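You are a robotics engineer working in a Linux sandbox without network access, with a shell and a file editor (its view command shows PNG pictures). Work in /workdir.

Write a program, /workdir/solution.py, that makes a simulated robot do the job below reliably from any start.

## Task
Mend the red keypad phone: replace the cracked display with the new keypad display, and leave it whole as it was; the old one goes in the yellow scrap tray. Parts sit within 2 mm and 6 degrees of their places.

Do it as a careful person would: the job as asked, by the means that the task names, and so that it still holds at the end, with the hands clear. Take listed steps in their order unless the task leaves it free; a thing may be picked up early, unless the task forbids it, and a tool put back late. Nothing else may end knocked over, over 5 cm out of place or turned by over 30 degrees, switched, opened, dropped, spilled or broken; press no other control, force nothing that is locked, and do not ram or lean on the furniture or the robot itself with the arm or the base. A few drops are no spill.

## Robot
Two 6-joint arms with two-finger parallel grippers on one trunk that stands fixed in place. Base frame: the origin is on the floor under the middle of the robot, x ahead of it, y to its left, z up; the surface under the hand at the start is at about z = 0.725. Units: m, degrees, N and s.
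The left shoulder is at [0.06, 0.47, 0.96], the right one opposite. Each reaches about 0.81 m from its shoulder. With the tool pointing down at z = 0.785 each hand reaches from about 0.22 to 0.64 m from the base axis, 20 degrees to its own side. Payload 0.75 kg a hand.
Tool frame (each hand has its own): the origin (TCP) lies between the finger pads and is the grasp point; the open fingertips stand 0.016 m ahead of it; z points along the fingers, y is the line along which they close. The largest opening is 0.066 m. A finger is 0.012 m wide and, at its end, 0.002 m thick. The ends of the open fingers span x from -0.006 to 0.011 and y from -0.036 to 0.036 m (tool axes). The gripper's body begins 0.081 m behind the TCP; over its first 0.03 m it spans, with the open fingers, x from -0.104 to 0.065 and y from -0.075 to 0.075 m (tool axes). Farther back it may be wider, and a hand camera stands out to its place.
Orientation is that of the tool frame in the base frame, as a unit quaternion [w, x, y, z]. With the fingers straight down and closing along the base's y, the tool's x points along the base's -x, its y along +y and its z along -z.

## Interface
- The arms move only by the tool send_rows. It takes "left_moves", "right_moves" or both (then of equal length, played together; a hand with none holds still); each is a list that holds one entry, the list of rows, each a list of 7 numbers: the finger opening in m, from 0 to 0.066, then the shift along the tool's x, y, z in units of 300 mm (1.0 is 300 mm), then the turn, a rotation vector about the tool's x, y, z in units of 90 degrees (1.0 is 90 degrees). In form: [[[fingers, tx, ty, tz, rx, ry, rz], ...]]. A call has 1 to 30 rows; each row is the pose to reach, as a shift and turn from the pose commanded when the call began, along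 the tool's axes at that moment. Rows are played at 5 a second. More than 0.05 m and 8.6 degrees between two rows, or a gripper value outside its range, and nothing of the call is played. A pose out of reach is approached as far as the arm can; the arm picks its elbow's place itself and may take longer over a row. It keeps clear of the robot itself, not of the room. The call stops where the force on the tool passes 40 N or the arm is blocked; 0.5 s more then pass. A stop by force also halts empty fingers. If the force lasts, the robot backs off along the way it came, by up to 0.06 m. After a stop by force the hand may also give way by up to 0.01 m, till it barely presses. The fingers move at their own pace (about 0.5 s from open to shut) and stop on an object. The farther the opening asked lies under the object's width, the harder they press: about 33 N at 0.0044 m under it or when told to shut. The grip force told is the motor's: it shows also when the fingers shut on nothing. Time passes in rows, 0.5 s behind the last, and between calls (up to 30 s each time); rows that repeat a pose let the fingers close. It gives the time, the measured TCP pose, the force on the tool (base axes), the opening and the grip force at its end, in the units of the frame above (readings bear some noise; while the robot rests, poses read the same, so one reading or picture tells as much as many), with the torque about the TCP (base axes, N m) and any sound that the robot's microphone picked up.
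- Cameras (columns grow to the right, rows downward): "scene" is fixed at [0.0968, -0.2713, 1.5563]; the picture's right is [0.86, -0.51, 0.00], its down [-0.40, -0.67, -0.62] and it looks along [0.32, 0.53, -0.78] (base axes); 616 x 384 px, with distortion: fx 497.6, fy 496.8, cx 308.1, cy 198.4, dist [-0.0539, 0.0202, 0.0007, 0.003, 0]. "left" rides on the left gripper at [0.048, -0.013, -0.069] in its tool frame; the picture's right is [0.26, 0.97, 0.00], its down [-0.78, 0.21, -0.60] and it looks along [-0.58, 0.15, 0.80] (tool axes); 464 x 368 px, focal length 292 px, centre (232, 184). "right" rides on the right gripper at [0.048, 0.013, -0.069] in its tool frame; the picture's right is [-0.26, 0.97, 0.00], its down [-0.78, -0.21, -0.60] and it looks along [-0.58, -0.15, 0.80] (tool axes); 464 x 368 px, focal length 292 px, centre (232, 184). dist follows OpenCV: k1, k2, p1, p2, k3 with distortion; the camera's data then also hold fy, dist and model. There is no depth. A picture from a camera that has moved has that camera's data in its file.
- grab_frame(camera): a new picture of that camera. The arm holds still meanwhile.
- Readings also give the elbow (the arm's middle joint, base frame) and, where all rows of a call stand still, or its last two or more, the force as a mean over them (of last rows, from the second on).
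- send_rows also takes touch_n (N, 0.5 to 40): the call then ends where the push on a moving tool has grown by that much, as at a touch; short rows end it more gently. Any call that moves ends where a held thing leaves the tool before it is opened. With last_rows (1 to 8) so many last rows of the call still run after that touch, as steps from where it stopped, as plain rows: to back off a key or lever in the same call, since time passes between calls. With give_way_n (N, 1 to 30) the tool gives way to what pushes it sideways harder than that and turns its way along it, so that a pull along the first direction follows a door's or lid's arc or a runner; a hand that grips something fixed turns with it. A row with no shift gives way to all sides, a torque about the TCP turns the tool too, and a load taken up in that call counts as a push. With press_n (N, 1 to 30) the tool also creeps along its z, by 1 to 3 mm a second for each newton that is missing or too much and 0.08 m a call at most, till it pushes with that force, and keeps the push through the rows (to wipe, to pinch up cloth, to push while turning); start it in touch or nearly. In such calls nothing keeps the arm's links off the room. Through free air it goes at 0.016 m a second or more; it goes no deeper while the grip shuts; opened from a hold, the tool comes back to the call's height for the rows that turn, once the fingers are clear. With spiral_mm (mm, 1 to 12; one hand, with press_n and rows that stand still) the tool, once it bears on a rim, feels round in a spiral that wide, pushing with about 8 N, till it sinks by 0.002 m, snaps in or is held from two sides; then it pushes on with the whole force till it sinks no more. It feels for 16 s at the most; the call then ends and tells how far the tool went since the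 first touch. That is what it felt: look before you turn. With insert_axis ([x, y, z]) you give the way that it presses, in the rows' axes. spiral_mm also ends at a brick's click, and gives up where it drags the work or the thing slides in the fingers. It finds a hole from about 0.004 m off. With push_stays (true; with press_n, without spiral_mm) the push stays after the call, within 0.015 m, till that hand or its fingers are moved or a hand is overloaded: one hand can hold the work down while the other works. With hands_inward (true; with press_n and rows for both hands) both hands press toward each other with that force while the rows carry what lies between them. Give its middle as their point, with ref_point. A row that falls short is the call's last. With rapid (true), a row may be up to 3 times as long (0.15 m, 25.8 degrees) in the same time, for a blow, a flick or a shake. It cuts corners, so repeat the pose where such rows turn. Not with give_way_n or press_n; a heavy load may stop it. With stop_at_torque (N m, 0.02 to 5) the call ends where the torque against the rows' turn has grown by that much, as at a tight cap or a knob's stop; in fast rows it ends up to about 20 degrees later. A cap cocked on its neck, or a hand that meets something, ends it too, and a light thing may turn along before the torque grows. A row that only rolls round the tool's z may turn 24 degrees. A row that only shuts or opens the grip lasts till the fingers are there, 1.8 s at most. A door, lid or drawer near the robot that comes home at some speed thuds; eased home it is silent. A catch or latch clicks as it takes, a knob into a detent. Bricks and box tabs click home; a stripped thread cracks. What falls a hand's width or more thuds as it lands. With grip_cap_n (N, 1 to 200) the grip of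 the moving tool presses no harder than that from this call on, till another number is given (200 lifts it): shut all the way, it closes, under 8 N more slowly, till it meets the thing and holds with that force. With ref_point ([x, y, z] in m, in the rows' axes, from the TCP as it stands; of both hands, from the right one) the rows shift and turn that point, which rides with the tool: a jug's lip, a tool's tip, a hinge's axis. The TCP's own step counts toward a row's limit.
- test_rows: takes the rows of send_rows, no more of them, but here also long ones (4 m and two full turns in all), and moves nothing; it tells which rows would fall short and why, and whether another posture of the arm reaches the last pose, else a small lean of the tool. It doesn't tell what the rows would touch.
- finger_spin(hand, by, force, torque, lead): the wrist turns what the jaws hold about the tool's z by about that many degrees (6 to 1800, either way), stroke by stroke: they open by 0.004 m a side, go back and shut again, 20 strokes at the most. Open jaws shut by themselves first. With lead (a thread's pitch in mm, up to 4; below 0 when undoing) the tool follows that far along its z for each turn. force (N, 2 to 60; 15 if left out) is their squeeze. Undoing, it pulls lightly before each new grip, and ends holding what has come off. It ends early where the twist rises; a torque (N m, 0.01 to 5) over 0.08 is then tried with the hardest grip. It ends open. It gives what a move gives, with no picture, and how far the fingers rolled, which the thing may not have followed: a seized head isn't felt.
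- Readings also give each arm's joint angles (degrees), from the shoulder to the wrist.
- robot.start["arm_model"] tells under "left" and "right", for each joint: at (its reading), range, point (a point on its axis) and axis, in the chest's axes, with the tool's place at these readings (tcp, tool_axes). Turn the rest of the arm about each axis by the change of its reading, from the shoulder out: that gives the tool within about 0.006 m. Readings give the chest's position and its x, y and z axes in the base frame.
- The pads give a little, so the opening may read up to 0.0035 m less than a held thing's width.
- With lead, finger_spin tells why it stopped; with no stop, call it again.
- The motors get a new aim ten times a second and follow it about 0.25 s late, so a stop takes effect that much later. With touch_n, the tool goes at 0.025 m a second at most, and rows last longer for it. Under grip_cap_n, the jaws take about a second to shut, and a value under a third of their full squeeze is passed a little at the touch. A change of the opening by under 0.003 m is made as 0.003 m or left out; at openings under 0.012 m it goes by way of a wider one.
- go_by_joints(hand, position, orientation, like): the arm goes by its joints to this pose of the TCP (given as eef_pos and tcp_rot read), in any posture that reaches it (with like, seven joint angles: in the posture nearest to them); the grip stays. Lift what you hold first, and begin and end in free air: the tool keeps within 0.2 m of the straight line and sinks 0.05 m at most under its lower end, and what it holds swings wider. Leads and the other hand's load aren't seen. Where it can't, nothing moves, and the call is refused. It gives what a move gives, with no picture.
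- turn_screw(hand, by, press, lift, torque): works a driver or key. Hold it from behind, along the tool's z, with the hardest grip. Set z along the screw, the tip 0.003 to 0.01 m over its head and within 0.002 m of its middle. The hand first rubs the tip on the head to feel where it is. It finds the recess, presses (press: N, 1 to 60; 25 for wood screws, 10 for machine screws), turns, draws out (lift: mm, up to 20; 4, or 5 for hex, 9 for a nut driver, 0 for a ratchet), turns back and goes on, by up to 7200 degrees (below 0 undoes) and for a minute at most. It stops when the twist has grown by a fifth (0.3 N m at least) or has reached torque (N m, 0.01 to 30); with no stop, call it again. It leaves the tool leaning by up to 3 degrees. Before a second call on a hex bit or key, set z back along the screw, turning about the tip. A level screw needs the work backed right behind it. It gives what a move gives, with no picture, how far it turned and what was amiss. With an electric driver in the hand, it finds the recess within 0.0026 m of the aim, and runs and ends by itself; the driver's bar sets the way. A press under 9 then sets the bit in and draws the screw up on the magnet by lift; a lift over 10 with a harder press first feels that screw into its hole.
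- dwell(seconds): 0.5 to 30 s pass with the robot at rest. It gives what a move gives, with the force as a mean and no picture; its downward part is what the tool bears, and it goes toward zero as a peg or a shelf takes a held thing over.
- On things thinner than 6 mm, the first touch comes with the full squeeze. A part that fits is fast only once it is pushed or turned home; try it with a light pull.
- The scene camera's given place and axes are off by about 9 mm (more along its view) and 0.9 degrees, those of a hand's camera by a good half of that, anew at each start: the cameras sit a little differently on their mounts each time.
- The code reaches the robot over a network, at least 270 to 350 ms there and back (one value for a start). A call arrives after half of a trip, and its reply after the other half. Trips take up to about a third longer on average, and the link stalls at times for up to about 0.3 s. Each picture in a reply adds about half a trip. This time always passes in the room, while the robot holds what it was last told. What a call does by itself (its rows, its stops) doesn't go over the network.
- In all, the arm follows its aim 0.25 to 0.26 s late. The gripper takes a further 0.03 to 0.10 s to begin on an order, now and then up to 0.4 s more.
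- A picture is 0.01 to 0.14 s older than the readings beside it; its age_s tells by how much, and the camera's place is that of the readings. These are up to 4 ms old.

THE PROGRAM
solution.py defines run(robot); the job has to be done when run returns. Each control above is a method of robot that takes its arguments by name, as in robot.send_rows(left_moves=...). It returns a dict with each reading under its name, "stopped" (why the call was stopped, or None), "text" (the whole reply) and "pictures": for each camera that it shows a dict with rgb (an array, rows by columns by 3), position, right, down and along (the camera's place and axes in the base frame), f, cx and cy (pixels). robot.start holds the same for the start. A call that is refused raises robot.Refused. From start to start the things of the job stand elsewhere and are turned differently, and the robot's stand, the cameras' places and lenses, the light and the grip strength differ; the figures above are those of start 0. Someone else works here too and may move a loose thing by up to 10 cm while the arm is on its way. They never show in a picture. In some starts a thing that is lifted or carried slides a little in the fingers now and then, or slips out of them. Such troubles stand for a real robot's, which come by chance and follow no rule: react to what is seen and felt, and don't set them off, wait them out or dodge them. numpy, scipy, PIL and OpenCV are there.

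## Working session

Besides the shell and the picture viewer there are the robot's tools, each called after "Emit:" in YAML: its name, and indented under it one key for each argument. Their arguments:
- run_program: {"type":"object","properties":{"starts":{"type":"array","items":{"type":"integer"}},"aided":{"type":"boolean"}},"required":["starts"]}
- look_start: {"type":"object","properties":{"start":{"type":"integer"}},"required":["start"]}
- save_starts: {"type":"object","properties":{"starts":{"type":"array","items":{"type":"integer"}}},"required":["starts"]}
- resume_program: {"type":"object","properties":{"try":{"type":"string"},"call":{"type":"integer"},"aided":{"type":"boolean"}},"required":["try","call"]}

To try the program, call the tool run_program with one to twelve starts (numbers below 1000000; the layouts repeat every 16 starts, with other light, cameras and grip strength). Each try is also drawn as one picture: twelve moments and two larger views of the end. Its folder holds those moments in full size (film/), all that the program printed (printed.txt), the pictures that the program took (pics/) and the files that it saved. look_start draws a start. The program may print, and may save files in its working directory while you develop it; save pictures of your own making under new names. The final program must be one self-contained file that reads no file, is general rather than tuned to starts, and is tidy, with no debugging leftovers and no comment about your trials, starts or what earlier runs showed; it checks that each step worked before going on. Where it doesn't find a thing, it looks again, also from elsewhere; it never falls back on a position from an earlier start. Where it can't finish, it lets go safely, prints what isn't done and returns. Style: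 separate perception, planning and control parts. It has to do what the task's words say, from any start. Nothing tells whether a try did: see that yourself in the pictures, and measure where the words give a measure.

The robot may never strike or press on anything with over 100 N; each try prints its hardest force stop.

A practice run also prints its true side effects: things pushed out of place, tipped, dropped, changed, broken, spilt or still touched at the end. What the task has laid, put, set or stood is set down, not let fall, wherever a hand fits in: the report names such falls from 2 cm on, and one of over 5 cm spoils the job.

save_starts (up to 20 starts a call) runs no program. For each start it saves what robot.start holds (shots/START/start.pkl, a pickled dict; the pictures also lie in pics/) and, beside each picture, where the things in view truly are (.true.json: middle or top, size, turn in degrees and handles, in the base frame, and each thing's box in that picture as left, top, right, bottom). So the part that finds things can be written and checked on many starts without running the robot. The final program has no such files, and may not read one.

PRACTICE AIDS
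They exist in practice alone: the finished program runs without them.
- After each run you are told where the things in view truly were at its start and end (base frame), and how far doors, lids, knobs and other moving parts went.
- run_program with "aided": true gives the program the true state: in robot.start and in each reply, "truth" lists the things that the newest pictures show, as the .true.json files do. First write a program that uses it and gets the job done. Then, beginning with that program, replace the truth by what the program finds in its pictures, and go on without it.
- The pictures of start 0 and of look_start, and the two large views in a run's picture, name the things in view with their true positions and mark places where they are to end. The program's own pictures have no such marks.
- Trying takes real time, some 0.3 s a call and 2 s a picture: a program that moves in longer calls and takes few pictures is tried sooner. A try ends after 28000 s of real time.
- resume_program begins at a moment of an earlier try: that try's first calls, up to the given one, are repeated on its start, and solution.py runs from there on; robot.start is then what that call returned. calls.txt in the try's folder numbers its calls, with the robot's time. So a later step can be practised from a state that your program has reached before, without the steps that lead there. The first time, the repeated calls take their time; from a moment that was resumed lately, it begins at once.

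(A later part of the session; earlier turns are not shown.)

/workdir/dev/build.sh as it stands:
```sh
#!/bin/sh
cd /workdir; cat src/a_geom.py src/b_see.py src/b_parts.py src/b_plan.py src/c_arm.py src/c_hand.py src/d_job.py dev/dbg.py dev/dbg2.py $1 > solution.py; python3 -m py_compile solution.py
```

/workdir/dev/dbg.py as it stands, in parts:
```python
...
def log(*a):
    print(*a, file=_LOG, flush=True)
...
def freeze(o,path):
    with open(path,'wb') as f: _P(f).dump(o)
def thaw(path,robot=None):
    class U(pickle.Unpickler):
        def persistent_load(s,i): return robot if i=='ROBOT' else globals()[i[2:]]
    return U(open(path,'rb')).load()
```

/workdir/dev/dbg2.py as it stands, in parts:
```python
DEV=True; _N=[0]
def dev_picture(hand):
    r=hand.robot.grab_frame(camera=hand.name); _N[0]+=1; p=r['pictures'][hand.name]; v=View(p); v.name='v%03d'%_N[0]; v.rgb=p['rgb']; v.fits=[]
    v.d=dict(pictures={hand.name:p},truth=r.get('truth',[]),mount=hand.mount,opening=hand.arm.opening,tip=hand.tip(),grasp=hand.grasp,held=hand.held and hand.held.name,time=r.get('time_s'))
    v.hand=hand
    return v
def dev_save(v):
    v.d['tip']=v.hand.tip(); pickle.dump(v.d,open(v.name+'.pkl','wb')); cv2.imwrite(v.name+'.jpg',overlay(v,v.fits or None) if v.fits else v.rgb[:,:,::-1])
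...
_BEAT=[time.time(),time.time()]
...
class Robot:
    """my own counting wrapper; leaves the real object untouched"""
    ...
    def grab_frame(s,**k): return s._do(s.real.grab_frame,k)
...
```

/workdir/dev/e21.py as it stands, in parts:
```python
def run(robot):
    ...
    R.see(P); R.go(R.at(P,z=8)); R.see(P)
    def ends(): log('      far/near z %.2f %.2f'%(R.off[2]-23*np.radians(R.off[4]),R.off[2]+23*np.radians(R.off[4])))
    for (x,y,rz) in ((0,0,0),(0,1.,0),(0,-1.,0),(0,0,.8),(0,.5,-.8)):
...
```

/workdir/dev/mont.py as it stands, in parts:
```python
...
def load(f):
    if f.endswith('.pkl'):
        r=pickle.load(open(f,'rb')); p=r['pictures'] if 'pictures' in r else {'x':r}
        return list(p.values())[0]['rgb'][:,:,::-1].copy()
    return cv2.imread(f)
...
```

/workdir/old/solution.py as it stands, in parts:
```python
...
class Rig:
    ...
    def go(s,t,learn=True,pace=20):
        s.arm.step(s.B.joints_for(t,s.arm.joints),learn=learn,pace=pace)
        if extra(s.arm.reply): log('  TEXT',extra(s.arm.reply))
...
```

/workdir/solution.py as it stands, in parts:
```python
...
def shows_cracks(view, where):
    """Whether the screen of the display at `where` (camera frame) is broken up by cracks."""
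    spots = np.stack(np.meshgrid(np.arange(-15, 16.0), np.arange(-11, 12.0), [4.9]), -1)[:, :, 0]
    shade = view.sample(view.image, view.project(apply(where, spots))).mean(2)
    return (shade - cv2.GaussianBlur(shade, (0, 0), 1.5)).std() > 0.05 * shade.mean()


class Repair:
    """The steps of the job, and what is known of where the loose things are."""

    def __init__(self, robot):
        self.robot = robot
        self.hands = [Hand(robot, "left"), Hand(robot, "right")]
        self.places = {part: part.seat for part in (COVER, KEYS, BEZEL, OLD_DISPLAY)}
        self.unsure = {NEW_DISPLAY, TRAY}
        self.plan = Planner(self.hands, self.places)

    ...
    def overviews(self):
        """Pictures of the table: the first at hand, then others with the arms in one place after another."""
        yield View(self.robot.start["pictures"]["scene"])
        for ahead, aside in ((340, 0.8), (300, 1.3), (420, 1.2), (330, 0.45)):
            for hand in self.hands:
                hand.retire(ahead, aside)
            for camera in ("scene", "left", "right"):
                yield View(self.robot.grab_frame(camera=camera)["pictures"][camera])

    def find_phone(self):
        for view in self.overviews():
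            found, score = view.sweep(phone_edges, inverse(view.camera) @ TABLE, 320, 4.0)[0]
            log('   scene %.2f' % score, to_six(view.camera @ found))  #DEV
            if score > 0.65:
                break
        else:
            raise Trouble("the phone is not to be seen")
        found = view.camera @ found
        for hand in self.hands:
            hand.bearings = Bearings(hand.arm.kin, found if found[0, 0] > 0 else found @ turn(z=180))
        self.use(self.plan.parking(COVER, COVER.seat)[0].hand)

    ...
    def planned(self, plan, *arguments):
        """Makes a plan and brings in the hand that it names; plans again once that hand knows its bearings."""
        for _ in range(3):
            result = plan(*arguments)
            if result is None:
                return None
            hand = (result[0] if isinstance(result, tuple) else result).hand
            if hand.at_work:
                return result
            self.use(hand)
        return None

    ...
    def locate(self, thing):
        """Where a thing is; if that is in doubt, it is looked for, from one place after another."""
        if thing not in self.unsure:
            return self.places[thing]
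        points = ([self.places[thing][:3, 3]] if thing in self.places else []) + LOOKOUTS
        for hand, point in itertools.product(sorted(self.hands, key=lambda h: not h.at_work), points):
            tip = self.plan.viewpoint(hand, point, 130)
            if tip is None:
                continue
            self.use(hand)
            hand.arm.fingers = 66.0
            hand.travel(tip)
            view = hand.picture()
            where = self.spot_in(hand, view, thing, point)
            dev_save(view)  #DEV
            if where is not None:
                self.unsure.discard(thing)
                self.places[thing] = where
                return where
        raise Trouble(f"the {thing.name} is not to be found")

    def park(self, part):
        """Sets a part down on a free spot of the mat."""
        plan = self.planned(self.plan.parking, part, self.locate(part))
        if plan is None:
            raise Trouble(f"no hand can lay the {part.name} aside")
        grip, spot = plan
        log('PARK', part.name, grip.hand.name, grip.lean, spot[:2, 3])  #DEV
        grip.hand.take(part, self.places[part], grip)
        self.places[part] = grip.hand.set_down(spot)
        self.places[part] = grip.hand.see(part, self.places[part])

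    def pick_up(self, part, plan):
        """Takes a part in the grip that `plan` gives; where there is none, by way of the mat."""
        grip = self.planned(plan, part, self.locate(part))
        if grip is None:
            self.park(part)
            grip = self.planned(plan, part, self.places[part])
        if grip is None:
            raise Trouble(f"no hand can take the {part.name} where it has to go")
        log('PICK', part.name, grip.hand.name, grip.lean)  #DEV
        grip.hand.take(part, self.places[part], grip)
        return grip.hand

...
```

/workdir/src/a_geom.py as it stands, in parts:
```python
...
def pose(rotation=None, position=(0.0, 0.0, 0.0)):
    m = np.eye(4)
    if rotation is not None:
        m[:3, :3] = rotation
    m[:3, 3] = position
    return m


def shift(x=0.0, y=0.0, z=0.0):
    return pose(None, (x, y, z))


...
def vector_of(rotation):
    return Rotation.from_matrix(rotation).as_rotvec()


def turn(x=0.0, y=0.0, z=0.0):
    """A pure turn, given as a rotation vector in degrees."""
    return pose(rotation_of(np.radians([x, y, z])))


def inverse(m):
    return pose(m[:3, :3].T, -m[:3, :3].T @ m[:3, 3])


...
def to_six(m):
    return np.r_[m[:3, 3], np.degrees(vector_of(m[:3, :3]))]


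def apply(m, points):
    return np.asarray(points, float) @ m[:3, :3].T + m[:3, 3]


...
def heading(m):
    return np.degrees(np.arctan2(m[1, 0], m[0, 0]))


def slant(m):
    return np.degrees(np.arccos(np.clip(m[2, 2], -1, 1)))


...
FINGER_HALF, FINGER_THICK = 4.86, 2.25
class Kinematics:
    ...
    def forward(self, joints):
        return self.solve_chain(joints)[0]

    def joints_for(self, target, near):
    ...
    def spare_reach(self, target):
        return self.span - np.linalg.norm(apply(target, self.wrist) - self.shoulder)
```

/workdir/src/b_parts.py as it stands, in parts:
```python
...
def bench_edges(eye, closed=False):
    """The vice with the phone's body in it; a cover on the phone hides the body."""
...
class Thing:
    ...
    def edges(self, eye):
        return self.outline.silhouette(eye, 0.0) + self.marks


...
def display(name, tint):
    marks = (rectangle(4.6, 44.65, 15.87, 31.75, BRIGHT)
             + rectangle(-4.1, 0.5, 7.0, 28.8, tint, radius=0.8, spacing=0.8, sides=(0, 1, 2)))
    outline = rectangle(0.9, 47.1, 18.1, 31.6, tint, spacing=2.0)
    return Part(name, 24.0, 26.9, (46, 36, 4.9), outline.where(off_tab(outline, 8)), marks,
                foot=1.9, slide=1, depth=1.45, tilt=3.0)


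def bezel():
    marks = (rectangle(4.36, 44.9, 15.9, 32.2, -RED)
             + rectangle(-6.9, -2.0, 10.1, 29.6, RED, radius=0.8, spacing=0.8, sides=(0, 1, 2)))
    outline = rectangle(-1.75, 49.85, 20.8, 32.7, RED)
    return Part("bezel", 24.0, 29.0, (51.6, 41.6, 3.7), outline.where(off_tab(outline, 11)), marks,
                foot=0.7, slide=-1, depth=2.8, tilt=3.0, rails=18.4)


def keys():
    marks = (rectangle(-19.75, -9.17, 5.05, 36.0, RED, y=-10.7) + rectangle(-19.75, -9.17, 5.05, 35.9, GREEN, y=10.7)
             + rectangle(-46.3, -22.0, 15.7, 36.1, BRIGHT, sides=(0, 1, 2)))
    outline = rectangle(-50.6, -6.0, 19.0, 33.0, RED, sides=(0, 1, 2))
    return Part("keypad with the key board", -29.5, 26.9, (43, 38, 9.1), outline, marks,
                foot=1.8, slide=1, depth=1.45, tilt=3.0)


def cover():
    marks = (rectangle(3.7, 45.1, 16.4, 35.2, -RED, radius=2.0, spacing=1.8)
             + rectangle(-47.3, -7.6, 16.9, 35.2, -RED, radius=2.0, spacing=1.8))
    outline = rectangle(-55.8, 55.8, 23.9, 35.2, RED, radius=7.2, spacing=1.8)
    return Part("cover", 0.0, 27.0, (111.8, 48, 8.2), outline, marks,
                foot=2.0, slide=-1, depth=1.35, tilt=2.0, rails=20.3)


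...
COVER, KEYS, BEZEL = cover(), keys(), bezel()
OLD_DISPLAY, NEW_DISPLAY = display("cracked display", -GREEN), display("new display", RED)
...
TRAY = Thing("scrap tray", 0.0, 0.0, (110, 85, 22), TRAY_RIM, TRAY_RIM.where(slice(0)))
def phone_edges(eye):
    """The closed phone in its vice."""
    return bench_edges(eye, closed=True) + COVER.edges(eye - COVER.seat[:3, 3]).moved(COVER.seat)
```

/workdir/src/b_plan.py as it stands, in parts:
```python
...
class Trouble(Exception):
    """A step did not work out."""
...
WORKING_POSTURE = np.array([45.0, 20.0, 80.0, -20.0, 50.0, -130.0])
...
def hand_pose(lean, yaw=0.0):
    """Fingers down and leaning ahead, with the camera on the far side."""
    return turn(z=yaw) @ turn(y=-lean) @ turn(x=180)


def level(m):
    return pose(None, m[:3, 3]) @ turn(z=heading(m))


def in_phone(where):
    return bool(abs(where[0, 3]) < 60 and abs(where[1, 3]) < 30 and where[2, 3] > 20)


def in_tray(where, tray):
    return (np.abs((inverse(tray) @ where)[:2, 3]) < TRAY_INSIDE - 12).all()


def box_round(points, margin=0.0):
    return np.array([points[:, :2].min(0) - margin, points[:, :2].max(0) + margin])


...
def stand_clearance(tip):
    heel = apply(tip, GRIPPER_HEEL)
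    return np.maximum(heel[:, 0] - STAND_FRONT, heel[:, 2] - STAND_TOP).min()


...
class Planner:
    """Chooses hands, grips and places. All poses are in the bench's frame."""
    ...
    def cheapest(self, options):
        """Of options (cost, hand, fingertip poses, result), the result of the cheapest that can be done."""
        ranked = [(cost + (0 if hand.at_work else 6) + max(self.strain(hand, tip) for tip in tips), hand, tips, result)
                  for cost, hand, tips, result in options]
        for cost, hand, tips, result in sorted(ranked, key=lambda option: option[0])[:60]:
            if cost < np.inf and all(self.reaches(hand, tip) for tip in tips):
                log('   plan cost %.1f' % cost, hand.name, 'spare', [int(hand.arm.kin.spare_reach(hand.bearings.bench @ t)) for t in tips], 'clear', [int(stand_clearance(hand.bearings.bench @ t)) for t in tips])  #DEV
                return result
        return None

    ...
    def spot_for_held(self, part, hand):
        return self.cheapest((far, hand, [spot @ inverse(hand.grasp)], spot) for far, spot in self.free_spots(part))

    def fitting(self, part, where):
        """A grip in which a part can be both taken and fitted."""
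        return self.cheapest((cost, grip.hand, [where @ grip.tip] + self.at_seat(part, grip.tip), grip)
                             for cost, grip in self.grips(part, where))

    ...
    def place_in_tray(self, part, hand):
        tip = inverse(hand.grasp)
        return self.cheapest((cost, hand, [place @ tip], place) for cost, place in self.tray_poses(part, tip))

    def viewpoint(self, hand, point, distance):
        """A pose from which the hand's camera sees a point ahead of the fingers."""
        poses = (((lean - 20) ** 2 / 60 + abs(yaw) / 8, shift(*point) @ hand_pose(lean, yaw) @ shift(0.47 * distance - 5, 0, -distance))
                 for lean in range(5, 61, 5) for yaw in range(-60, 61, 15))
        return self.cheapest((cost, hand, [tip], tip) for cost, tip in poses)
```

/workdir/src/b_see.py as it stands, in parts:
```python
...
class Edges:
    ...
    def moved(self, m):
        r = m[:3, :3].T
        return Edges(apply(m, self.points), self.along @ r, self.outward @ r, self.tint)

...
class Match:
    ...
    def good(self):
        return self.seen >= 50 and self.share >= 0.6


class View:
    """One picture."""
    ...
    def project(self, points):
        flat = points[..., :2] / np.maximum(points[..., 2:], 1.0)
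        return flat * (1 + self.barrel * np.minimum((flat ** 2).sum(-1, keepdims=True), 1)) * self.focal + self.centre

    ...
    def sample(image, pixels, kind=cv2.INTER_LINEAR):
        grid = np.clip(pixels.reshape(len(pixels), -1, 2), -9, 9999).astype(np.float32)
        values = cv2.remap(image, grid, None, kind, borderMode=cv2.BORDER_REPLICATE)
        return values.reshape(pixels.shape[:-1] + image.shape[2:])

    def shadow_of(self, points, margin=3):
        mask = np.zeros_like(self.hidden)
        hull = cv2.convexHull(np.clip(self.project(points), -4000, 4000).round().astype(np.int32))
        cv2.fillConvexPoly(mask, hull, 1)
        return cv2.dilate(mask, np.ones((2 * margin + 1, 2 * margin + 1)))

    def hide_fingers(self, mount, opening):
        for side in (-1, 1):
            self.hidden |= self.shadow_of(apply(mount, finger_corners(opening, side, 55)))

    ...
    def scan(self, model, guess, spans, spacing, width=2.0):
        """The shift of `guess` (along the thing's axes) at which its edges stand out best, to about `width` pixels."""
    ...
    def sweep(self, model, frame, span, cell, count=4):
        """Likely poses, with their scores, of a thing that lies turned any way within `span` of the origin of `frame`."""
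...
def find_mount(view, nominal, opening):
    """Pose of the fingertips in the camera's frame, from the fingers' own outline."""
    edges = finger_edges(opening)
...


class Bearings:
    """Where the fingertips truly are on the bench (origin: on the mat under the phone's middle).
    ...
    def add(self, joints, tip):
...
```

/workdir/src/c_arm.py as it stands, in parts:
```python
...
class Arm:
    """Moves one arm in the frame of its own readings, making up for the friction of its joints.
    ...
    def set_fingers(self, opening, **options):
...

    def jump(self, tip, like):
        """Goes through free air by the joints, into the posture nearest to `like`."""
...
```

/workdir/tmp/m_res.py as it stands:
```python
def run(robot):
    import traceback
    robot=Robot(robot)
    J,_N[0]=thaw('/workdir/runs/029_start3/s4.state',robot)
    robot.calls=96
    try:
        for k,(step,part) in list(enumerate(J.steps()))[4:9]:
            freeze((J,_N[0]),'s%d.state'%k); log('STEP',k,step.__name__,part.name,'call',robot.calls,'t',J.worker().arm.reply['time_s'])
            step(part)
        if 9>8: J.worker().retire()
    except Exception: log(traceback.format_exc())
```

```bash
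cd /workdir
cp -r src old/src2
python3 - <<'E'
p='src/b_parts.py'; s=open(p).read()
s=s.replace("foot=1.9, slide=1, depth=1.45","foot=2.5, slide=1, depth=1.45")
s=s.replace("foot=0.7, slide=-1","foot=1.0, slide=-1")
s=s.replace("foot=1.8, slide=1","foot=2.1, slide=1")
s=s.replace("foot=2.0, slide=-1","foot=2.5, slide=-1")
s=s.replace('''    return bench_edges(eye, closed=True) + COVER.edges(eye - COVER.seat[:3, 3]).moved(COVER.seat)
''','''    cover_edges = COVER.edges(eye - COVER.seat[:3, 3]).moved(COVER.seat)
    return bench_edges(eye, closed=True) + cover_edges + KEYS.marks.moved(KEYS.seat)
''')
open(p,'w').write(s)

p='src/b_plan.py'; s=open(p).read()
s=s.replace('''def box_round(''','''def corner_heights(part, where):
    """How far the corners of a part stand above its place in the phone: the near two, then the far two."""
    return apply(inverse(part.seat) @ where, part.corners[:4])[:, 2]


def over_seat(part, where, height):
    """Whether a part is lined up with its place in the phone and stands no more than `height` above it."""
    off = np.abs(to_six(inverse(part.seat) @ where))
    return off[:2].max() < 1.3 and off[5] < 3 and corner_heights(part, where).max() < height


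def box_round(''')
s=s.replace('''        poses = (((lean - 20) ** 2 / 60 + abs(yaw) / 8, shift(*point) @ hand_pose(lean, yaw) @ shift(0.47 * distance - 5, 0, -distance))
                 for lean in range(5, 61, 5) for yaw in range(-60, 61, 15))
''','''        ahead, back = -heading(hand.bearings.bench), shift(0.47 * distance - 5, 0, -distance)
        poses = (((lean - 20) ** 2 / 60 + abs(yaw) / 8, shift(*point) @ hand_pose(lean, ahead + yaw) @ back)
                 for lean in range(5, 61, 5) for yaw in range(-60, 61, 15))
''')
s=s.replace('''                log('   plan cost %.1f' % cost, hand.name, 'spare', [int(hand.arm.kin.spare_reach(hand.bearings.bench @ t)) for t in tips], 'clear', [int(stand_clearance(hand.bearings.bench @ t)) for t in tips])  #DEV
''','''                self.note = ('cost %.1f' % cost, hand.name, 'spare', [int(hand.arm.kin.spare_reach(hand.bearings.bench @ t)) for t in tips], 'clear', [int(stand_clearance(hand.bearings.bench @ t)) for t in tips])  #DEV
''')
open(p,'w').write(s)
E
cat > src/c_hand.py <<'E'


TABLE_HEIGHT = 727.0
TRAVEL_HEIGHT = 50.0
FIRST_TOUCH, SQUEEZE = 5.0, 25.0
RESTING = (4, 4, 3, 1.5, 1.5, 4)
IN_FINGERS = (3, 1.5, 3, 3, 6, 1.5)


class Hand:
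    """An arm with its camera: looks at things and handles them, in the bench's frame."""

    def __init__(self, robot, name):
        self.robot, self.name = robot, name
        self.arm = Arm(robot, name)
        self.mount = inverse(View(robot.start["pictures"][name]).camera) @ self.arm.tip
        self.bearings = None
        self.at_work = self.calibrated = False
        self.held = self.grasp = None

    # Looking

    def tip(self):
        return self.bearings.tip(self.arm.joints)

    def camera(self):
        return self.tip() @ inverse(self.mount)

    def snapshot(self):
        return dev_picture(self)  #DEV
        return View(self.robot.grab_frame(camera=self.name)["pictures"][self.name])

    def picture(self, of=None):
        """A view in which the fingers, and whatever else they hold than the thing looked for, are marked as in the way."""
        view = self.snapshot()
        view.hide_fingers(self.mount, self.arm.opening)
        if self.held and self.held is not of:
            view.hidden |= view.shadow_of(apply(self.mount @ self.grasp, self.held.corners * (1.2, 1, 1)))
        return view

    def calibrate(self):
        """Finds, once, how the camera sits on the hand. Tells whether that is known."""
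        if not self.calibrated:
            view = self.snapshot()
            match = find_mount(view, self.mount, self.arm.opening)
            log('   mount', to_six(inverse(self.mount) @ match.pose), '%.2f %d' % (match.share, match.seen), view.spread); dev_save(view)  #DEV
            if match.share > 0.7:
                self.mount, self.calibrated = match.pose, True
        return self.calibrated

    def find_bench(self, closed):
        """Takes bearings on the vice, which may be some centimetres from where it is expected. Tells whether it was seen."""
        view, model = self.picture(), phone_edges if closed else bench_edges
        expected = inverse(self.camera())
        starts = [expected] + [m for m, _ in view.sweep(model, expected, 110, 2.0)]
        starts = [m @ turn(z=yaw) for m in starts for yaw in (0, 180)
                  if closed or (inverse(expected) @ m @ turn(z=yaw))[0, 0] > 0]
        matches = [view.fit(model, m, (20, 20, 20, 5, 5, 5), (16, 10, 6, 4, 3, 3)) for m in starts]
        match = max(matches, key=lambda m: m.seen * m.share)
        log('   bench', to_six(inverse(expected) @ match.pose), '%.2f %d' % (match.share, match.seen), sorted(int(m.seen * m.share) for m in matches)); view.fit(model, match.pose, (1,) * 6, (3,)); view.fits = view.fits[-1:]; dev_save(view)  #DEV
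        if match.share < 0.7 or match.seen < 120:
            return False
        if not self.bearings.sightings or np.linalg.norm((match.pose - expected)[:3, 3]) > 12:
            bench = level(self.arm.tip @ inverse(self.mount) @ match.pose)
            self.bearings = Bearings(self.arm.kin, shift(z=TABLE_HEIGHT - bench[2, 3]) @ bench)
        self.bearings.add(self.arm.joints, inverse(match.pose) @ self.mount)
        return True

    def measure(self, thing, guess, sigma, spans):
        """The pose of a thing near `guess`, or None. Over the phone the same picture corrects the bearings."""
        view = self.picture(thing)
        bench = inverse(self.camera())
        start = view.scan(thing.edges, bench @ guess, spans, 1.0)
        match = view.fit(thing.edges, bench @ guess, sigma, (6, 4, 3, 3), start=start)
        note = '%.2f %d' % (match.share, match.seen)  #DEV
        if abs(self.tip()[1, 3]) < 40 and match.good():
            hidden = view.shadow_of(apply(match.pose, thing.corners * (1.1, 1, 1)))
            vice = view.fit(bench_edges, bench, (2, 2, 2, 0.5, 0.5, 0.5), (8, 5, 3, 3), hidden)
            note += ' / %.2f %d dpred %s' % (vice.share, vice.seen, (inverse(vice.pose) @ self.mount)[:3, 3] - self.tip()[:3, 3])  #DEV
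            if vice.good():
                self.bearings.add(self.arm.joints, inverse(vice.pose) @ self.mount)
        dev_save(view); found = self.camera() @ match.pose  #DEV
        log('   ', view.name, thing.name[:7], 'off' if in_phone(found) else 'at', to_six(inverse(thing.seat) @ found if in_phone(found) else found), note)  #DEV
        return self.camera() @ match.pose if match.good() else None

    def see(self, thing, guess, span=5):
        where = self.measure(thing, guess, RESTING, (span, span, 0))
        if where is None:
            raise Trouble(f"the {thing.name} is not where it was expected")
        return where

    def see_held(self):
        """Measures anew how the held part sits in the fingers, and returns its pose."""
        self.check_hold()
        where = self.measure(self.held, self.tip() @ self.grasp, IN_FINGERS, (7, 1, 4))
        if where is None:
            raise Trouble(f"the {self.held.name} is not seen in the fingers")
        self.grasp = inverse(self.tip()) @ where
        log('        grasp', to_six(inverse(self.grasp) @ turn(x=180)), 'op %.1f' % self.arm.opening, 'F', self.arm.force)  #DEV
        return where

    def holds(self):
        return self.held is not None and -4.5 < self.arm.opening - self.held.size[1] < 1.5

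    def check_hold(self):
        if not self.holds():
            raise Trouble(f"the fingers do not hold the {self.held.name}")

    # Moving

    def move(self, tip, pace=20.0, learn=True):
        self.arm.move(self.bearings.joints_for(tip, self.arm.joints), pace, learn)

    def trace(self, steps):
        """Goes through steps of a fingertip pose and a force to push with."""
        path = [self.bearings.joints_for(tip, self.arm.joints) for tip, _ in steps]
        self.arm.trace(path, [self.bearings.bench[:3, :3] @ force for _, force in steps])

    def rise(self, height=TRAVEL_HEIGHT):
        if self.tip()[2, 3] < height - 4:
            self.move(shift(z=height - self.tip()[2, 3]) @ self.tip(), pace=10.0)

    def travel(self, tip):
        """Goes, clear of all on the mat, to a pose or to over it."""
        self.rise()
        self.move(shift(z=max(0.0, TRAVEL_HEIGHT - tip[2, 3])) @ tip)

    def settle(self, tip, tolerance, tries=4):
        """Moves till the fingertips are within `tolerance` (mm and degrees, bench axes) of a pose."""
        for _ in range(tries):
            self.move(tip, pace=8.0)
            log('        settle', self.miss(tip))  #DEV
            if (np.abs(self.miss(tip)) < tolerance).all():
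                break

    def miss(self, tip):
        now = self.tip()
        return np.r_[now[:3, 3] - tip[:3, 3], np.degrees(vector_of(now[:3, :3] @ tip[:3, :3].T))]

    def go_and_look(self, tip):
        """Goes to a viewpoint, with the fingers wide open unless they hold something."""
        if not self.at_work:
            joints = self.bearings.joints_for(shift(z=40) @ tip, WORKING_POSTURE)
            self.arm.jump(self.arm.kin.forward(joints), joints)
            self.at_work = True
        self.rise()
        if not self.held:
            self.arm.fingers = 66.0
        self.travel(tip)

    def retire(self, ahead=340.0, aside=0.8):
        """Goes up and aside, out of the other arm's way."""
        kin = self.arm.kin
        if self.at_work:
            self.rise(110.0)
        tip = shift(ahead, aside * kin.shoulder[1], kin.shoulder[2] + 20) @ turn(y=180)
        self.arm.jump(tip, kin.joints_for(tip, np.array([20.0, 0.0, 100.0, 0.0, 80.0, 20.0])))
        self.at_work = False

    # Handling

    def take(self, part, where, grip):
        """Grips a part that lies near `where`, and lifts it."""
        def target():
            return (level(where) if slant(where) < 2.5 else where) @ grip.tip

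        self.rise()
        self.arm.fingers = min(part.size[1] + 9, 66.0)
        self.travel(shift(z=20) @ target())
        where = self.see(part, where, 20)
        if self.miss(target())[2] > 25 or np.abs(self.miss(target())[:2]).max() > 8:
            self.move(shift(z=16) @ target())
            where = self.see(part, where, 20)
        self.settle(shift(z=part.size[2] + 1) @ target(), (1.8, 1.5, 2, 1, 1, 1))
        where = self.see(part, where)
        tolerance = np.array([1.8, 1.2, 0.4, 0.6, 1.2, 0.7])
        for _ in range(3):
            self.settle(target(), tolerance)
            where = self.see(part, where)
            if (np.abs(self.miss(target())) < 1.3 * tolerance).all():
                break
        if (np.abs(self.miss(target())) > 3.5 * tolerance).any():
            raise Trouble(f"the fingers do not get round the {part.name}")
        self.held, self.grasp = part, inverse(self.tip()) @ where
        log('        before', to_six(inverse(self.grasp) @ turn(x=180)))  #DEV
        for force in (FIRST_TOUCH, SQUEEZE):
            self.arm.set_fingers(0, grip_cap_n=force)
        self.check_hold()
        self.move(shift(z=12) @ self.tip(), pace=3.0, learn=False)
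        self.see_held()

    def let_go(self):
        """Opens the fingers and lifts them off the part; returns where it should lie."""
        part, where = self.held, self.tip() @ self.grasp
        self.held = None
        self.arm.set_fingers(part.size[1] + 7)
        self.move(shift(z=16) @ self.tip(), pace=5.0, learn=False)
        return where

    def carry(self, place):
        """Brings the held part over a place."""
        self.travel(place @ inverse(self.grasp))
        self.see_held()

    def set_down(self, place):
        """Lowers the held part from over `place` till it rests there, and lets go."""
        tip = place @ inverse(self.grasp)
        self.settle(shift(z=9) @ tip, (2, 1.5, 2, 1, 1, 1), tries=2)
        self.move(shift(z=3) @ tip, pace=4.0, learn=False)
        for depth in (0.5, 2.5, 4.5, 6.5):
            self.move(shift(z=-depth) @ tip, pace=2.0, learn=False)
            log('        down', self.miss(tip), self.arm.force)  #DEV
            if self.miss(tip)[2] > 1.2 - depth:
                break
        return self.let_go()

    def insert(self):
        """Works the held part into its place in the phone, far end first, and lets go."""
        part = self.held
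        short, home = -1.6 * part.slide, 0.4 * part.slide
        down, along = np.array([0.0, 0.0, -1.0]), np.array([part.slide, 0.0, 0.0])

        def at(x, y=0.0, z=0.0, pitch=part.tilt, yaw=0.0):
            rise = part.size[0] / 2 * np.sin(np.radians(pitch))
            return part.seat @ shift(x, y, z + rise) @ turn(y=pitch, z=yaw) @ inverse(self.grasp)

        self.travel(at(short, z=part.depth + 8))
        self.see_held()
        for _ in range(4):
            self.move(at(short, z=part.depth + 8))
            self.see_held()
            self.settle(at(short, z=part.depth + 3), (1.0, 1.0, 1.2, 0.5, 0.7, 0.35))
            self.see_held()
            self.trace([(at(short, z=z), down * 2 * (z < 0.1)) for z in np.linspace(part.depth + 2, 0, 6)]
                       + [(at(short, y), down * 2.5) for y in 1.8 * np.sin(np.arange(1, 13) * np.pi / 6)]
                       + [(at(x), down * 2.5 + along) for x in (short / 2, 0, home, home)])
            heights = corner_heights(part, self.see_held())
            log('      tilted', heights)  #DEV
            if heights[2:].max() < 0.65 * part.depth:
                break
        pitches = np.r_[np.linspace(part.tilt, 0, 13)[1:], np.zeros(5)]
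        self.trace([(at(home, 0.5 * np.sin(i * np.pi / 2), 0.0, pitch, 0.4 * np.sin(i * np.pi / 3)), down * 4 + along)
                    for i, pitch in enumerate(pitches)])
        log('      flat', corner_heights(part, self.see_held()))  #DEV
        return self.let_go()

    def press(self, part, where, grip):
        """Pushes a part home with a fingertip on each of its sides. Tells whether it snapped."""
        corner = np.clip(grip.lean / 4, -1, 1) * FINGER_HALF * grip.tip[0, 0]
        touch = level(where) @ shift(corner, 0, part.size[2] - part.foot) @ grip.tip
        self.arm.fingers = 2 * part.rails - FINGER_THICK
        self.move(shift(z=10) @ touch)
        self.settle(shift(z=3) @ touch, (1.5, 0.8, 1.5, 0.7, 1.5, 1.5))
        self.trace([(shift(z=z) @ touch, np.zeros(3)) for z in (2, 1, 0)])
        snapped = False
        for force in (8, 14, 19, 24, 28):
            self.trace([(shift(z=-0.6) @ touch, np.array([0, 0, -force * share])) for share in (0.8, 1, 1)])
            log('      press', force, self.arm.force, self.miss(touch))  #DEV
            if "snap" in self.arm.text:
                snapped = True
                break
        self.move(shift(z=16) @ touch, pace=5.0, learn=False)
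        return snapped
E
cat > src/d_job.py <<'E'


# --------------------------------------------------------------------- job

LOOKOUTS = [(0, -130), (0, 130), (0, 0), (-70, -220), (70, -220), (70, -80), (-70, -80), (-70, 80), (70, 80), (70, 220), (-70, 220)]
UNDER = {BEZEL: NEW_DISPLAY, COVER: KEYS}
MOST_TROUBLES = 14


def shows_cracks(view, where):
    """Whether the screen of the display at `where` (camera frame) is broken up by cracks."""
    spots = np.stack(np.meshgrid(np.arange(-15, 16.0), np.arange(-11, 12.0), [4.9]), -1)[:, :, 0]
    shade = view.sample(view.image, view.project(apply(where, spots))).mean(2)
    return (shade - cv2.GaussianBlur(shade, (0, 0), 1.5)).std() > 0.05 * shade.mean()


def spot(view, bench, thing, point):
    """The pose of a thing that a picture shows round `point` on the bench (camera frame), or None."""
    frames = [(shift(*point, 0 if thing is TRAY else 3), 150)]
    if thing is not TRAY and abs(point[1]) < 70:
        frames += [(shift(z=28), 60), (shift(z=12), 80)]
    matches = [view.fit(thing.edges, start, (5, 5, 1.5 if thing is TRAY else 6, 2, 2, 5), (6, 4, 3, 3))
               for frame, span in frames for start, score in view.sweep(thing.edges, bench @ frame, span, 2.0) if score > 0.35]
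    matches = [m for m in matches if m.good() and m.whole > 0.5 and not any(
        other.whole > m.whole and np.linalg.norm((other.pose - m.pose)[:3, 3]) < 25 for other in matches)]
    log('   spot', view.name, thing.name, [(to_six(inverse(bench) @ m.pose).round(), '%.2f %.2f' % (m.share, m.whole)) for m in matches])  #DEV
    if thing in (OLD_DISPLAY, NEW_DISPLAY):
        matches = [m for m in matches if shows_cracks(view, m.pose) == (thing is OLD_DISPLAY)]
    return inverse(bench) @ max(matches, key=lambda m: m.whole).pose if matches else None


class Repair:
    """The steps of the job, and what is known of where the loose things are."""

    def __init__(self, robot):
        self.robot = robot
        self.hands = [Hand(robot, "left"), Hand(robot, "right")]
        self.places = {part: part.seat for part in (COVER, KEYS, BEZEL, OLD_DISPLAY)}
        self.unsure = {NEW_DISPLAY, TRAY}
        self.plan = Planner(self.hands, self.places)
        self.to_do = ([(self.survey, TRAY, "find the {}"), (self.survey, NEW_DISPLAY, "find the {}")]
                      + [(self.take_off, part, "take off the {}") for part in (COVER, KEYS, BEZEL)]
                      + [(self.scrap, OLD_DISPLAY, "lay the {} in the scrap tray")]
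                      + [(self.fit, part, "fit the {}") for part in (NEW_DISPLAY, BEZEL, KEYS, COVER)])

    # Finding things

    def overviews(self):
        """Pictures of the table: the first at hand, then others with the arms in one place after another."""
        yield View(self.robot.start["pictures"]["scene"])
        for ahead, aside in ((340, 0.8), (300, 1.3), (420, 1.2), (330, 0.45)):
            for hand in self.hands:
                hand.retire(ahead, aside)
            for camera in ("scene", "left", "right"):
                yield View(self.robot.grab_frame(camera=camera)["pictures"][camera])

    def find_phone(self):
        for view in self.overviews():
            found, score = view.sweep(phone_edges, inverse(view.camera) @ shift(450, 0, TABLE_HEIGHT), 320, 4.0)[0]
            log('   scene %.2f' % score, to_six(view.camera @ found))  #DEV
            if score < 0.6:
                continue
            for hand in self.hands:
                hand.bearings = Bearings(hand.arm.kin, view.camera @ found)
            grip = self.plan.fitting(COVER, COVER.seat)
            if grip and self.bring_in(grip.hand):
                return
        raise Trouble("the phone is not to be found")

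    def worker(self):
        return next((hand for hand in self.hands if hand.at_work), None)

    def bring_in(self, hand):
        """Brings a hand over the phone, the other one out of its way. Tells whether it has its bearings."""
        other = next(h for h in self.hands if h is not hand)
        log('USE', hand.name)  #DEV
        if not hand.at_work:
            other.retire()
        if other.bearings.sightings and not hand.bearings.sightings:
            hand.bearings = Bearings(hand.arm.kin, other.bearings.bench)
        closed = over_seat(COVER, self.places[COVER], 3.0)
        for point, distance in (((0, 0, 0), 110), ((0, 45, 0), 150), ((0, -45, 0), 130)):
            tip = self.plan.viewpoint(hand, point, distance)
            if tip is not None:
                hand.go_and_look(tip)
                if hand.calibrate() and hand.find_bench(closed):
                    return True
        hand.retire()
        return False

    def use(self, hand):
        if not hand.at_work and not self.bring_in(hand):
            raise Trouble(f"the {hand.name} hand does not get its bearings")

    def locate(self, thing):
        """Where a thing is; if that is in doubt, it is looked for, from one place after another."""
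        if thing not in self.unsure:
            return self.places[thing]
        points = ([self.places[thing][:2, 3]] if thing in self.places else []) + LOOKOUTS
        hands = [hand for hand in self.hands if hand.held] or sorted(self.hands, key=lambda hand: not hand.at_work)
        for hand, point in itertools.product(hands, points):
            if self.plan.viewpoint(hand, (*point, 0), 130) is None:
                continue
            self.use(hand)
            tip = self.plan.viewpoint(hand, (*point, 0), 130)
            if tip is None:
                continue
            hand.go_and_look(tip)
            view = hand.picture()
            where = spot(view, inverse(hand.camera()), thing, point)
            dev_save(view)  #DEV
            if where is not None:
                self.unsure.discard(thing)
                self.places[thing] = where
                return where
        raise Trouble(f"the {thing.name} is not to be found")

    def confirm(self, hand, thing, guess, span=6):
        """Looks at a thing from where the hand is. Tells whether it was seen near `guess`."""
        where = hand.measure(thing, guess, RESTING, (span, span, 0))
        self.places[thing] = guess if where is None else where
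        if where is None:
            self.unsure.add(thing)
        return where is not None

    # Handling things

    def planned(self, plan, part):
        """Makes a plan and brings in the hand that it names; plans again once that hand knows its bearings."""
        for _ in range(3):
            result = plan(part, self.locate(part))
            if result is None:
                return None
            hand = (result[0] if isinstance(result, tuple) else result).hand
            if hand.at_work:
                return result
            self.use(hand)
        return None

    def put_down(self, hand, place):
        part = hand.held
        if not self.confirm(hand, part, hand.set_down(place), 8):
            raise Trouble(f"the {part.name} is not where it was set down")

    def park(self, part):
        """Sets a part down on a free spot of the mat."""
        plan = self.planned(self.plan.parking, part)
        if plan is None:
            raise Trouble(f"no hand can lay the {part.name} aside")
        grip, place = plan
        log('PARK', part.name, grip.hand.name, grip.lean, place[:2, 3], *self.plan.note)  #DEV
        grip.hand.take(part, self.places[part], grip)
        grip.hand.carry(place)
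        self.put_down(grip.hand, place)

    def pick_up(self, part, plan):
        """Takes a part in the grip that `plan` gives; where there is none, by way of the mat."""
        grip = self.planned(plan, part)
        if grip is None:
            self.park(part)
            grip = self.planned(plan, part)
        if grip is None:
            raise Trouble(f"no hand can take the {part.name} where it has to go")
        log('PICK', part.name, grip.hand.name, grip.lean, *self.plan.note)  #DEV
        grip.hand.take(part, self.places[part], grip)
        return grip

    def inspect(self, part):
        """Takes a close look at a part in the phone; returns the grip in which the hand stands over it."""
        grip = self.planned(self.plan.fitting, part)
        if grip is None:
            raise Trouble(f"no hand reaches the {part.name}")
        grip.hand.rise()
        grip.hand.arm.fingers = min(part.size[1] + 9, 66.0)
        grip.hand.travel(shift(z=18) @ level(self.places[part]) @ grip.tip)
        self.places[part] = grip.hand.see(part, self.places[part], 10)
        return grip

    # The steps: each looks at how things stand and does what is left, so it can be taken again

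    def survey(self, thing):
        if not self.worker():
            self.find_phone()
        self.locate(thing)

    def take_off(self, part):
        where = self.locate(part)
        if where[2, 3] > 3 or slant(where) > 3:
            self.park(part)

    def scrap(self, part):
        if in_tray(self.locate(part), self.locate(TRAY)):
            return
        hand = self.pick_up(part, self.plan.scrapping).hand
        for _ in range(4):
            self.locate(TRAY)
            place = self.plan.place_in_tray(part, hand)
            if place is None:
                break
            hand.carry(place)
            if self.confirm(hand, TRAY, self.places[TRAY], 12):
                nearer = self.plan.place_in_tray(part, hand)
                self.put_down(hand, place if nearer is None else nearer)
                self.confirm(hand, TRAY, self.places[TRAY], 12)
                break
        if hand.held or not in_tray(self.places[part], self.locate(TRAY)):
            raise Trouble(f"the {part.name} is not in the tray")

    def fit(self, part):
        if UNDER.get(part) in self.unsure:
            self.take_off(part)
            self.fit(UNDER[part])
        grip = self.inspect(part) if in_phone(self.locate(part)) else None
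        for _ in range(3):
            if over_seat(part, self.places[part], 0.7):
                return
            if not (part.rails and over_seat(part, self.places[part], 2.3)):
                grip = self.pick_up(part, self.plan.fitting)
                self.places[part] = grip.hand.see(part, grip.hand.insert())
                log('      released', corner_heights(part, self.places[part]))  #DEV
            if part.rails and over_seat(part, self.places[part], 2.3):
                snapped = grip.hand.press(part, self.places[part], grip)
                self.places[part] = grip.hand.see(part, self.places[part])
                log('      pressed', snapped, corner_heights(part, self.places[part]))  #DEV
                if over_seat(part, self.places[part], 1.0 if snapped else 0.6):
                    return
                break
        if not over_seat(part, self.places[part], 0.7):
            raise Trouble(f"the {part.name} does not go home")

    # Keeping at it

    def unload(self):
        """Frees the working hand: sets down what it still holds, and rises."""
        hand = self.worker()
        if hand and hand.held:
            part = hand.held
            self.unsure.add(part)
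            self.places[part] = hand.tip() @ hand.grasp
            if hand.holds():
                place = self.plan.spot_for_held(part, hand)
                if place is not None:
                    hand.travel(place @ inverse(hand.grasp))
                    self.places[part] = hand.set_down(place)
            if hand.held:
                self.places[part] = hand.let_go()
        if hand:
            hand.rise()

    def carry_out(self):
        troubles = 0
        while self.to_do:
            step, thing, _ = self.to_do[0]
            dev_step(self)  #DEV
            try:
                self.unload()
                step(thing)
                self.to_do.pop(0)
            except Trouble as trouble:
                print(f"trouble: {trouble}")
                log('TROUBLE', trouble); dev_truth(self)  #DEV
                troubles += 1
                if troubles > MOST_TROUBLES:
                    return
                self.unsure.add(thing)
                if step == self.fit and thing in UNDER and abs(self.worker().tip()[1, 3]) < 60:
                    self.unsure.add(UNDER[thing])

    def withdraw(self):
        for _ in range(3):
            try:
                self.unload()
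                if self.worker():
                    self.worker().retire()
                return
            except Trouble as trouble:
                print(f"trouble: {trouble}")


def run(robot):
    robot = Robot(robot)  #DEV
    repair = dev_resume(robot) or Repair(robot)  #DEV
    #FINAL repair = Repair(robot)
    try:
        repair.carry_out()
    except Exception: import traceback; log(traceback.format_exc())  #DEV
    finally:
        repair.withdraw()
    for _, thing, words in repair.to_do:
        print("not done:", words.format(thing.name))
    log('END', 'DONE' if not repair.to_do else 'NOT DONE', 'calls', robot.calls, 'real %d' % (time.time() - _BEAT[1]))  #DEV
E
cat >> dev/dbg2.py <<'E'
_STEP=[0]; RESUME=None
def dev_step(J):
    step,thing,_=J.to_do[0]; k=_STEP[0]; _STEP[0]+=1
    freeze((J,_N[0],k,J.robot.calls),'s%d.state'%k)
    log('STEP',k,step.__name__,thing.name,'call',J.robot.calls,'t',max(h.arm.reply['time_s'] for h in J.hands))
def dev_truth(J):
    h=J.worker()
    if h:
        for t in h.arm.reply.get('truth',[]):
            if any(w in t['name'] for w in ('display','cover','key','tray','vice')): log('      truth',t['name'],t.get('middle'),t.get('turn',t.get('turned')))
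def dev_resume(robot):
    if RESUME:
        J,_N[0],_STEP[0],robot.calls=thaw(RESUME,robot); return J
E
echo > dev/m0.py
cat > dev/res.sh <<'E'
#!/bin/sh
# dev/res.sh RUN K : build a program that resumes at step K of RUN
cd /workdir
echo "RESUME='/workdir/runs/$1/s$2.state'" > tmp/m_res.py
dev/build.sh tmp/m_res.py; grep "^STEP $2 " runs/$1/log.txt
E
dev/build.sh dev/m0.py; nproc; free -g; python3 -c "
import pickle; d=pickle.load(open('/workdir/runs/031_start3/v030.pkl','rb')); print(d['truth'][0])"
```

```text
2
               total        used        free      shared  buff/cache   available
Mem:               3           0           3           0           0           3
Swap:              0           0           0
{'name': 'new keypad display', 'centre': [0.368, 0.075, 0.738], 'size': [0.036, 0.051, 0.005], 'yaw': -90.0, 'tilt': 0, 'foot_top_z': [0.736, 0.741]}
```

```bash
cd /workdir; python3 - <<'E'
p='src/d_job.py'; s=open(p).read()
old=s[s.index("        hands = [hand for hand in self.hands if hand.held] or sorted"):s.index("            hand.go_and_look(tip)\n            view = hand.picture()")]
new='''        for point in points:
            hands = [hand for hand in self.hands if hand.held] or sorted(self.hands, key=lambda hand: not hand.at_work)
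            hand = next((hand for hand in hands if self.plan.viewpoint(hand, (*point, 0), 130) is not None), None)
            if hand is None:
                continue
            self.use(hand)
            tip = self.plan.viewpoint(hand, (*point, 0), 130)
            if tip is None:
                continue
'''
s=s.replace(old,new)
s=s.replace("if step == self.fit and thing in UNDER and abs(self.worker().tip()[1, 3]) < 60:","if step == self.fit and thing in UNDER and self.worker() and abs(self.worker().tip()[1, 3]) < 60:")
open(p,'w').write(s)
p='dev/dbg2.py'; s=open(p).read()
s=s.replace("t.get('middle'),t.get('turn',t.get('turned'))","t['centre'],t['yaw'],t['tilt']")
open(p,'w').write(s)
E
cat > dev/sum.sh <<'E'
#!/bin/sh
# brief account of the last N runs
cd /workdir; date
for d in $(ls -d runs/* | tail -${1:-1}); do echo "== $d"; grep -E "^(STEP|USE|PARK|PICK|TROUBLE|END|WATCH|Trace|  File|[A-Za-z]*Error)|released|pressed|TEXT" $d/log.txt | grep -v "heard: \(pop\|snap\)'\]" | cut -c1-150; done
E
chmod +x dev/sum.sh; dev/build.sh dev/m0.py
```

```text
(no output)
```

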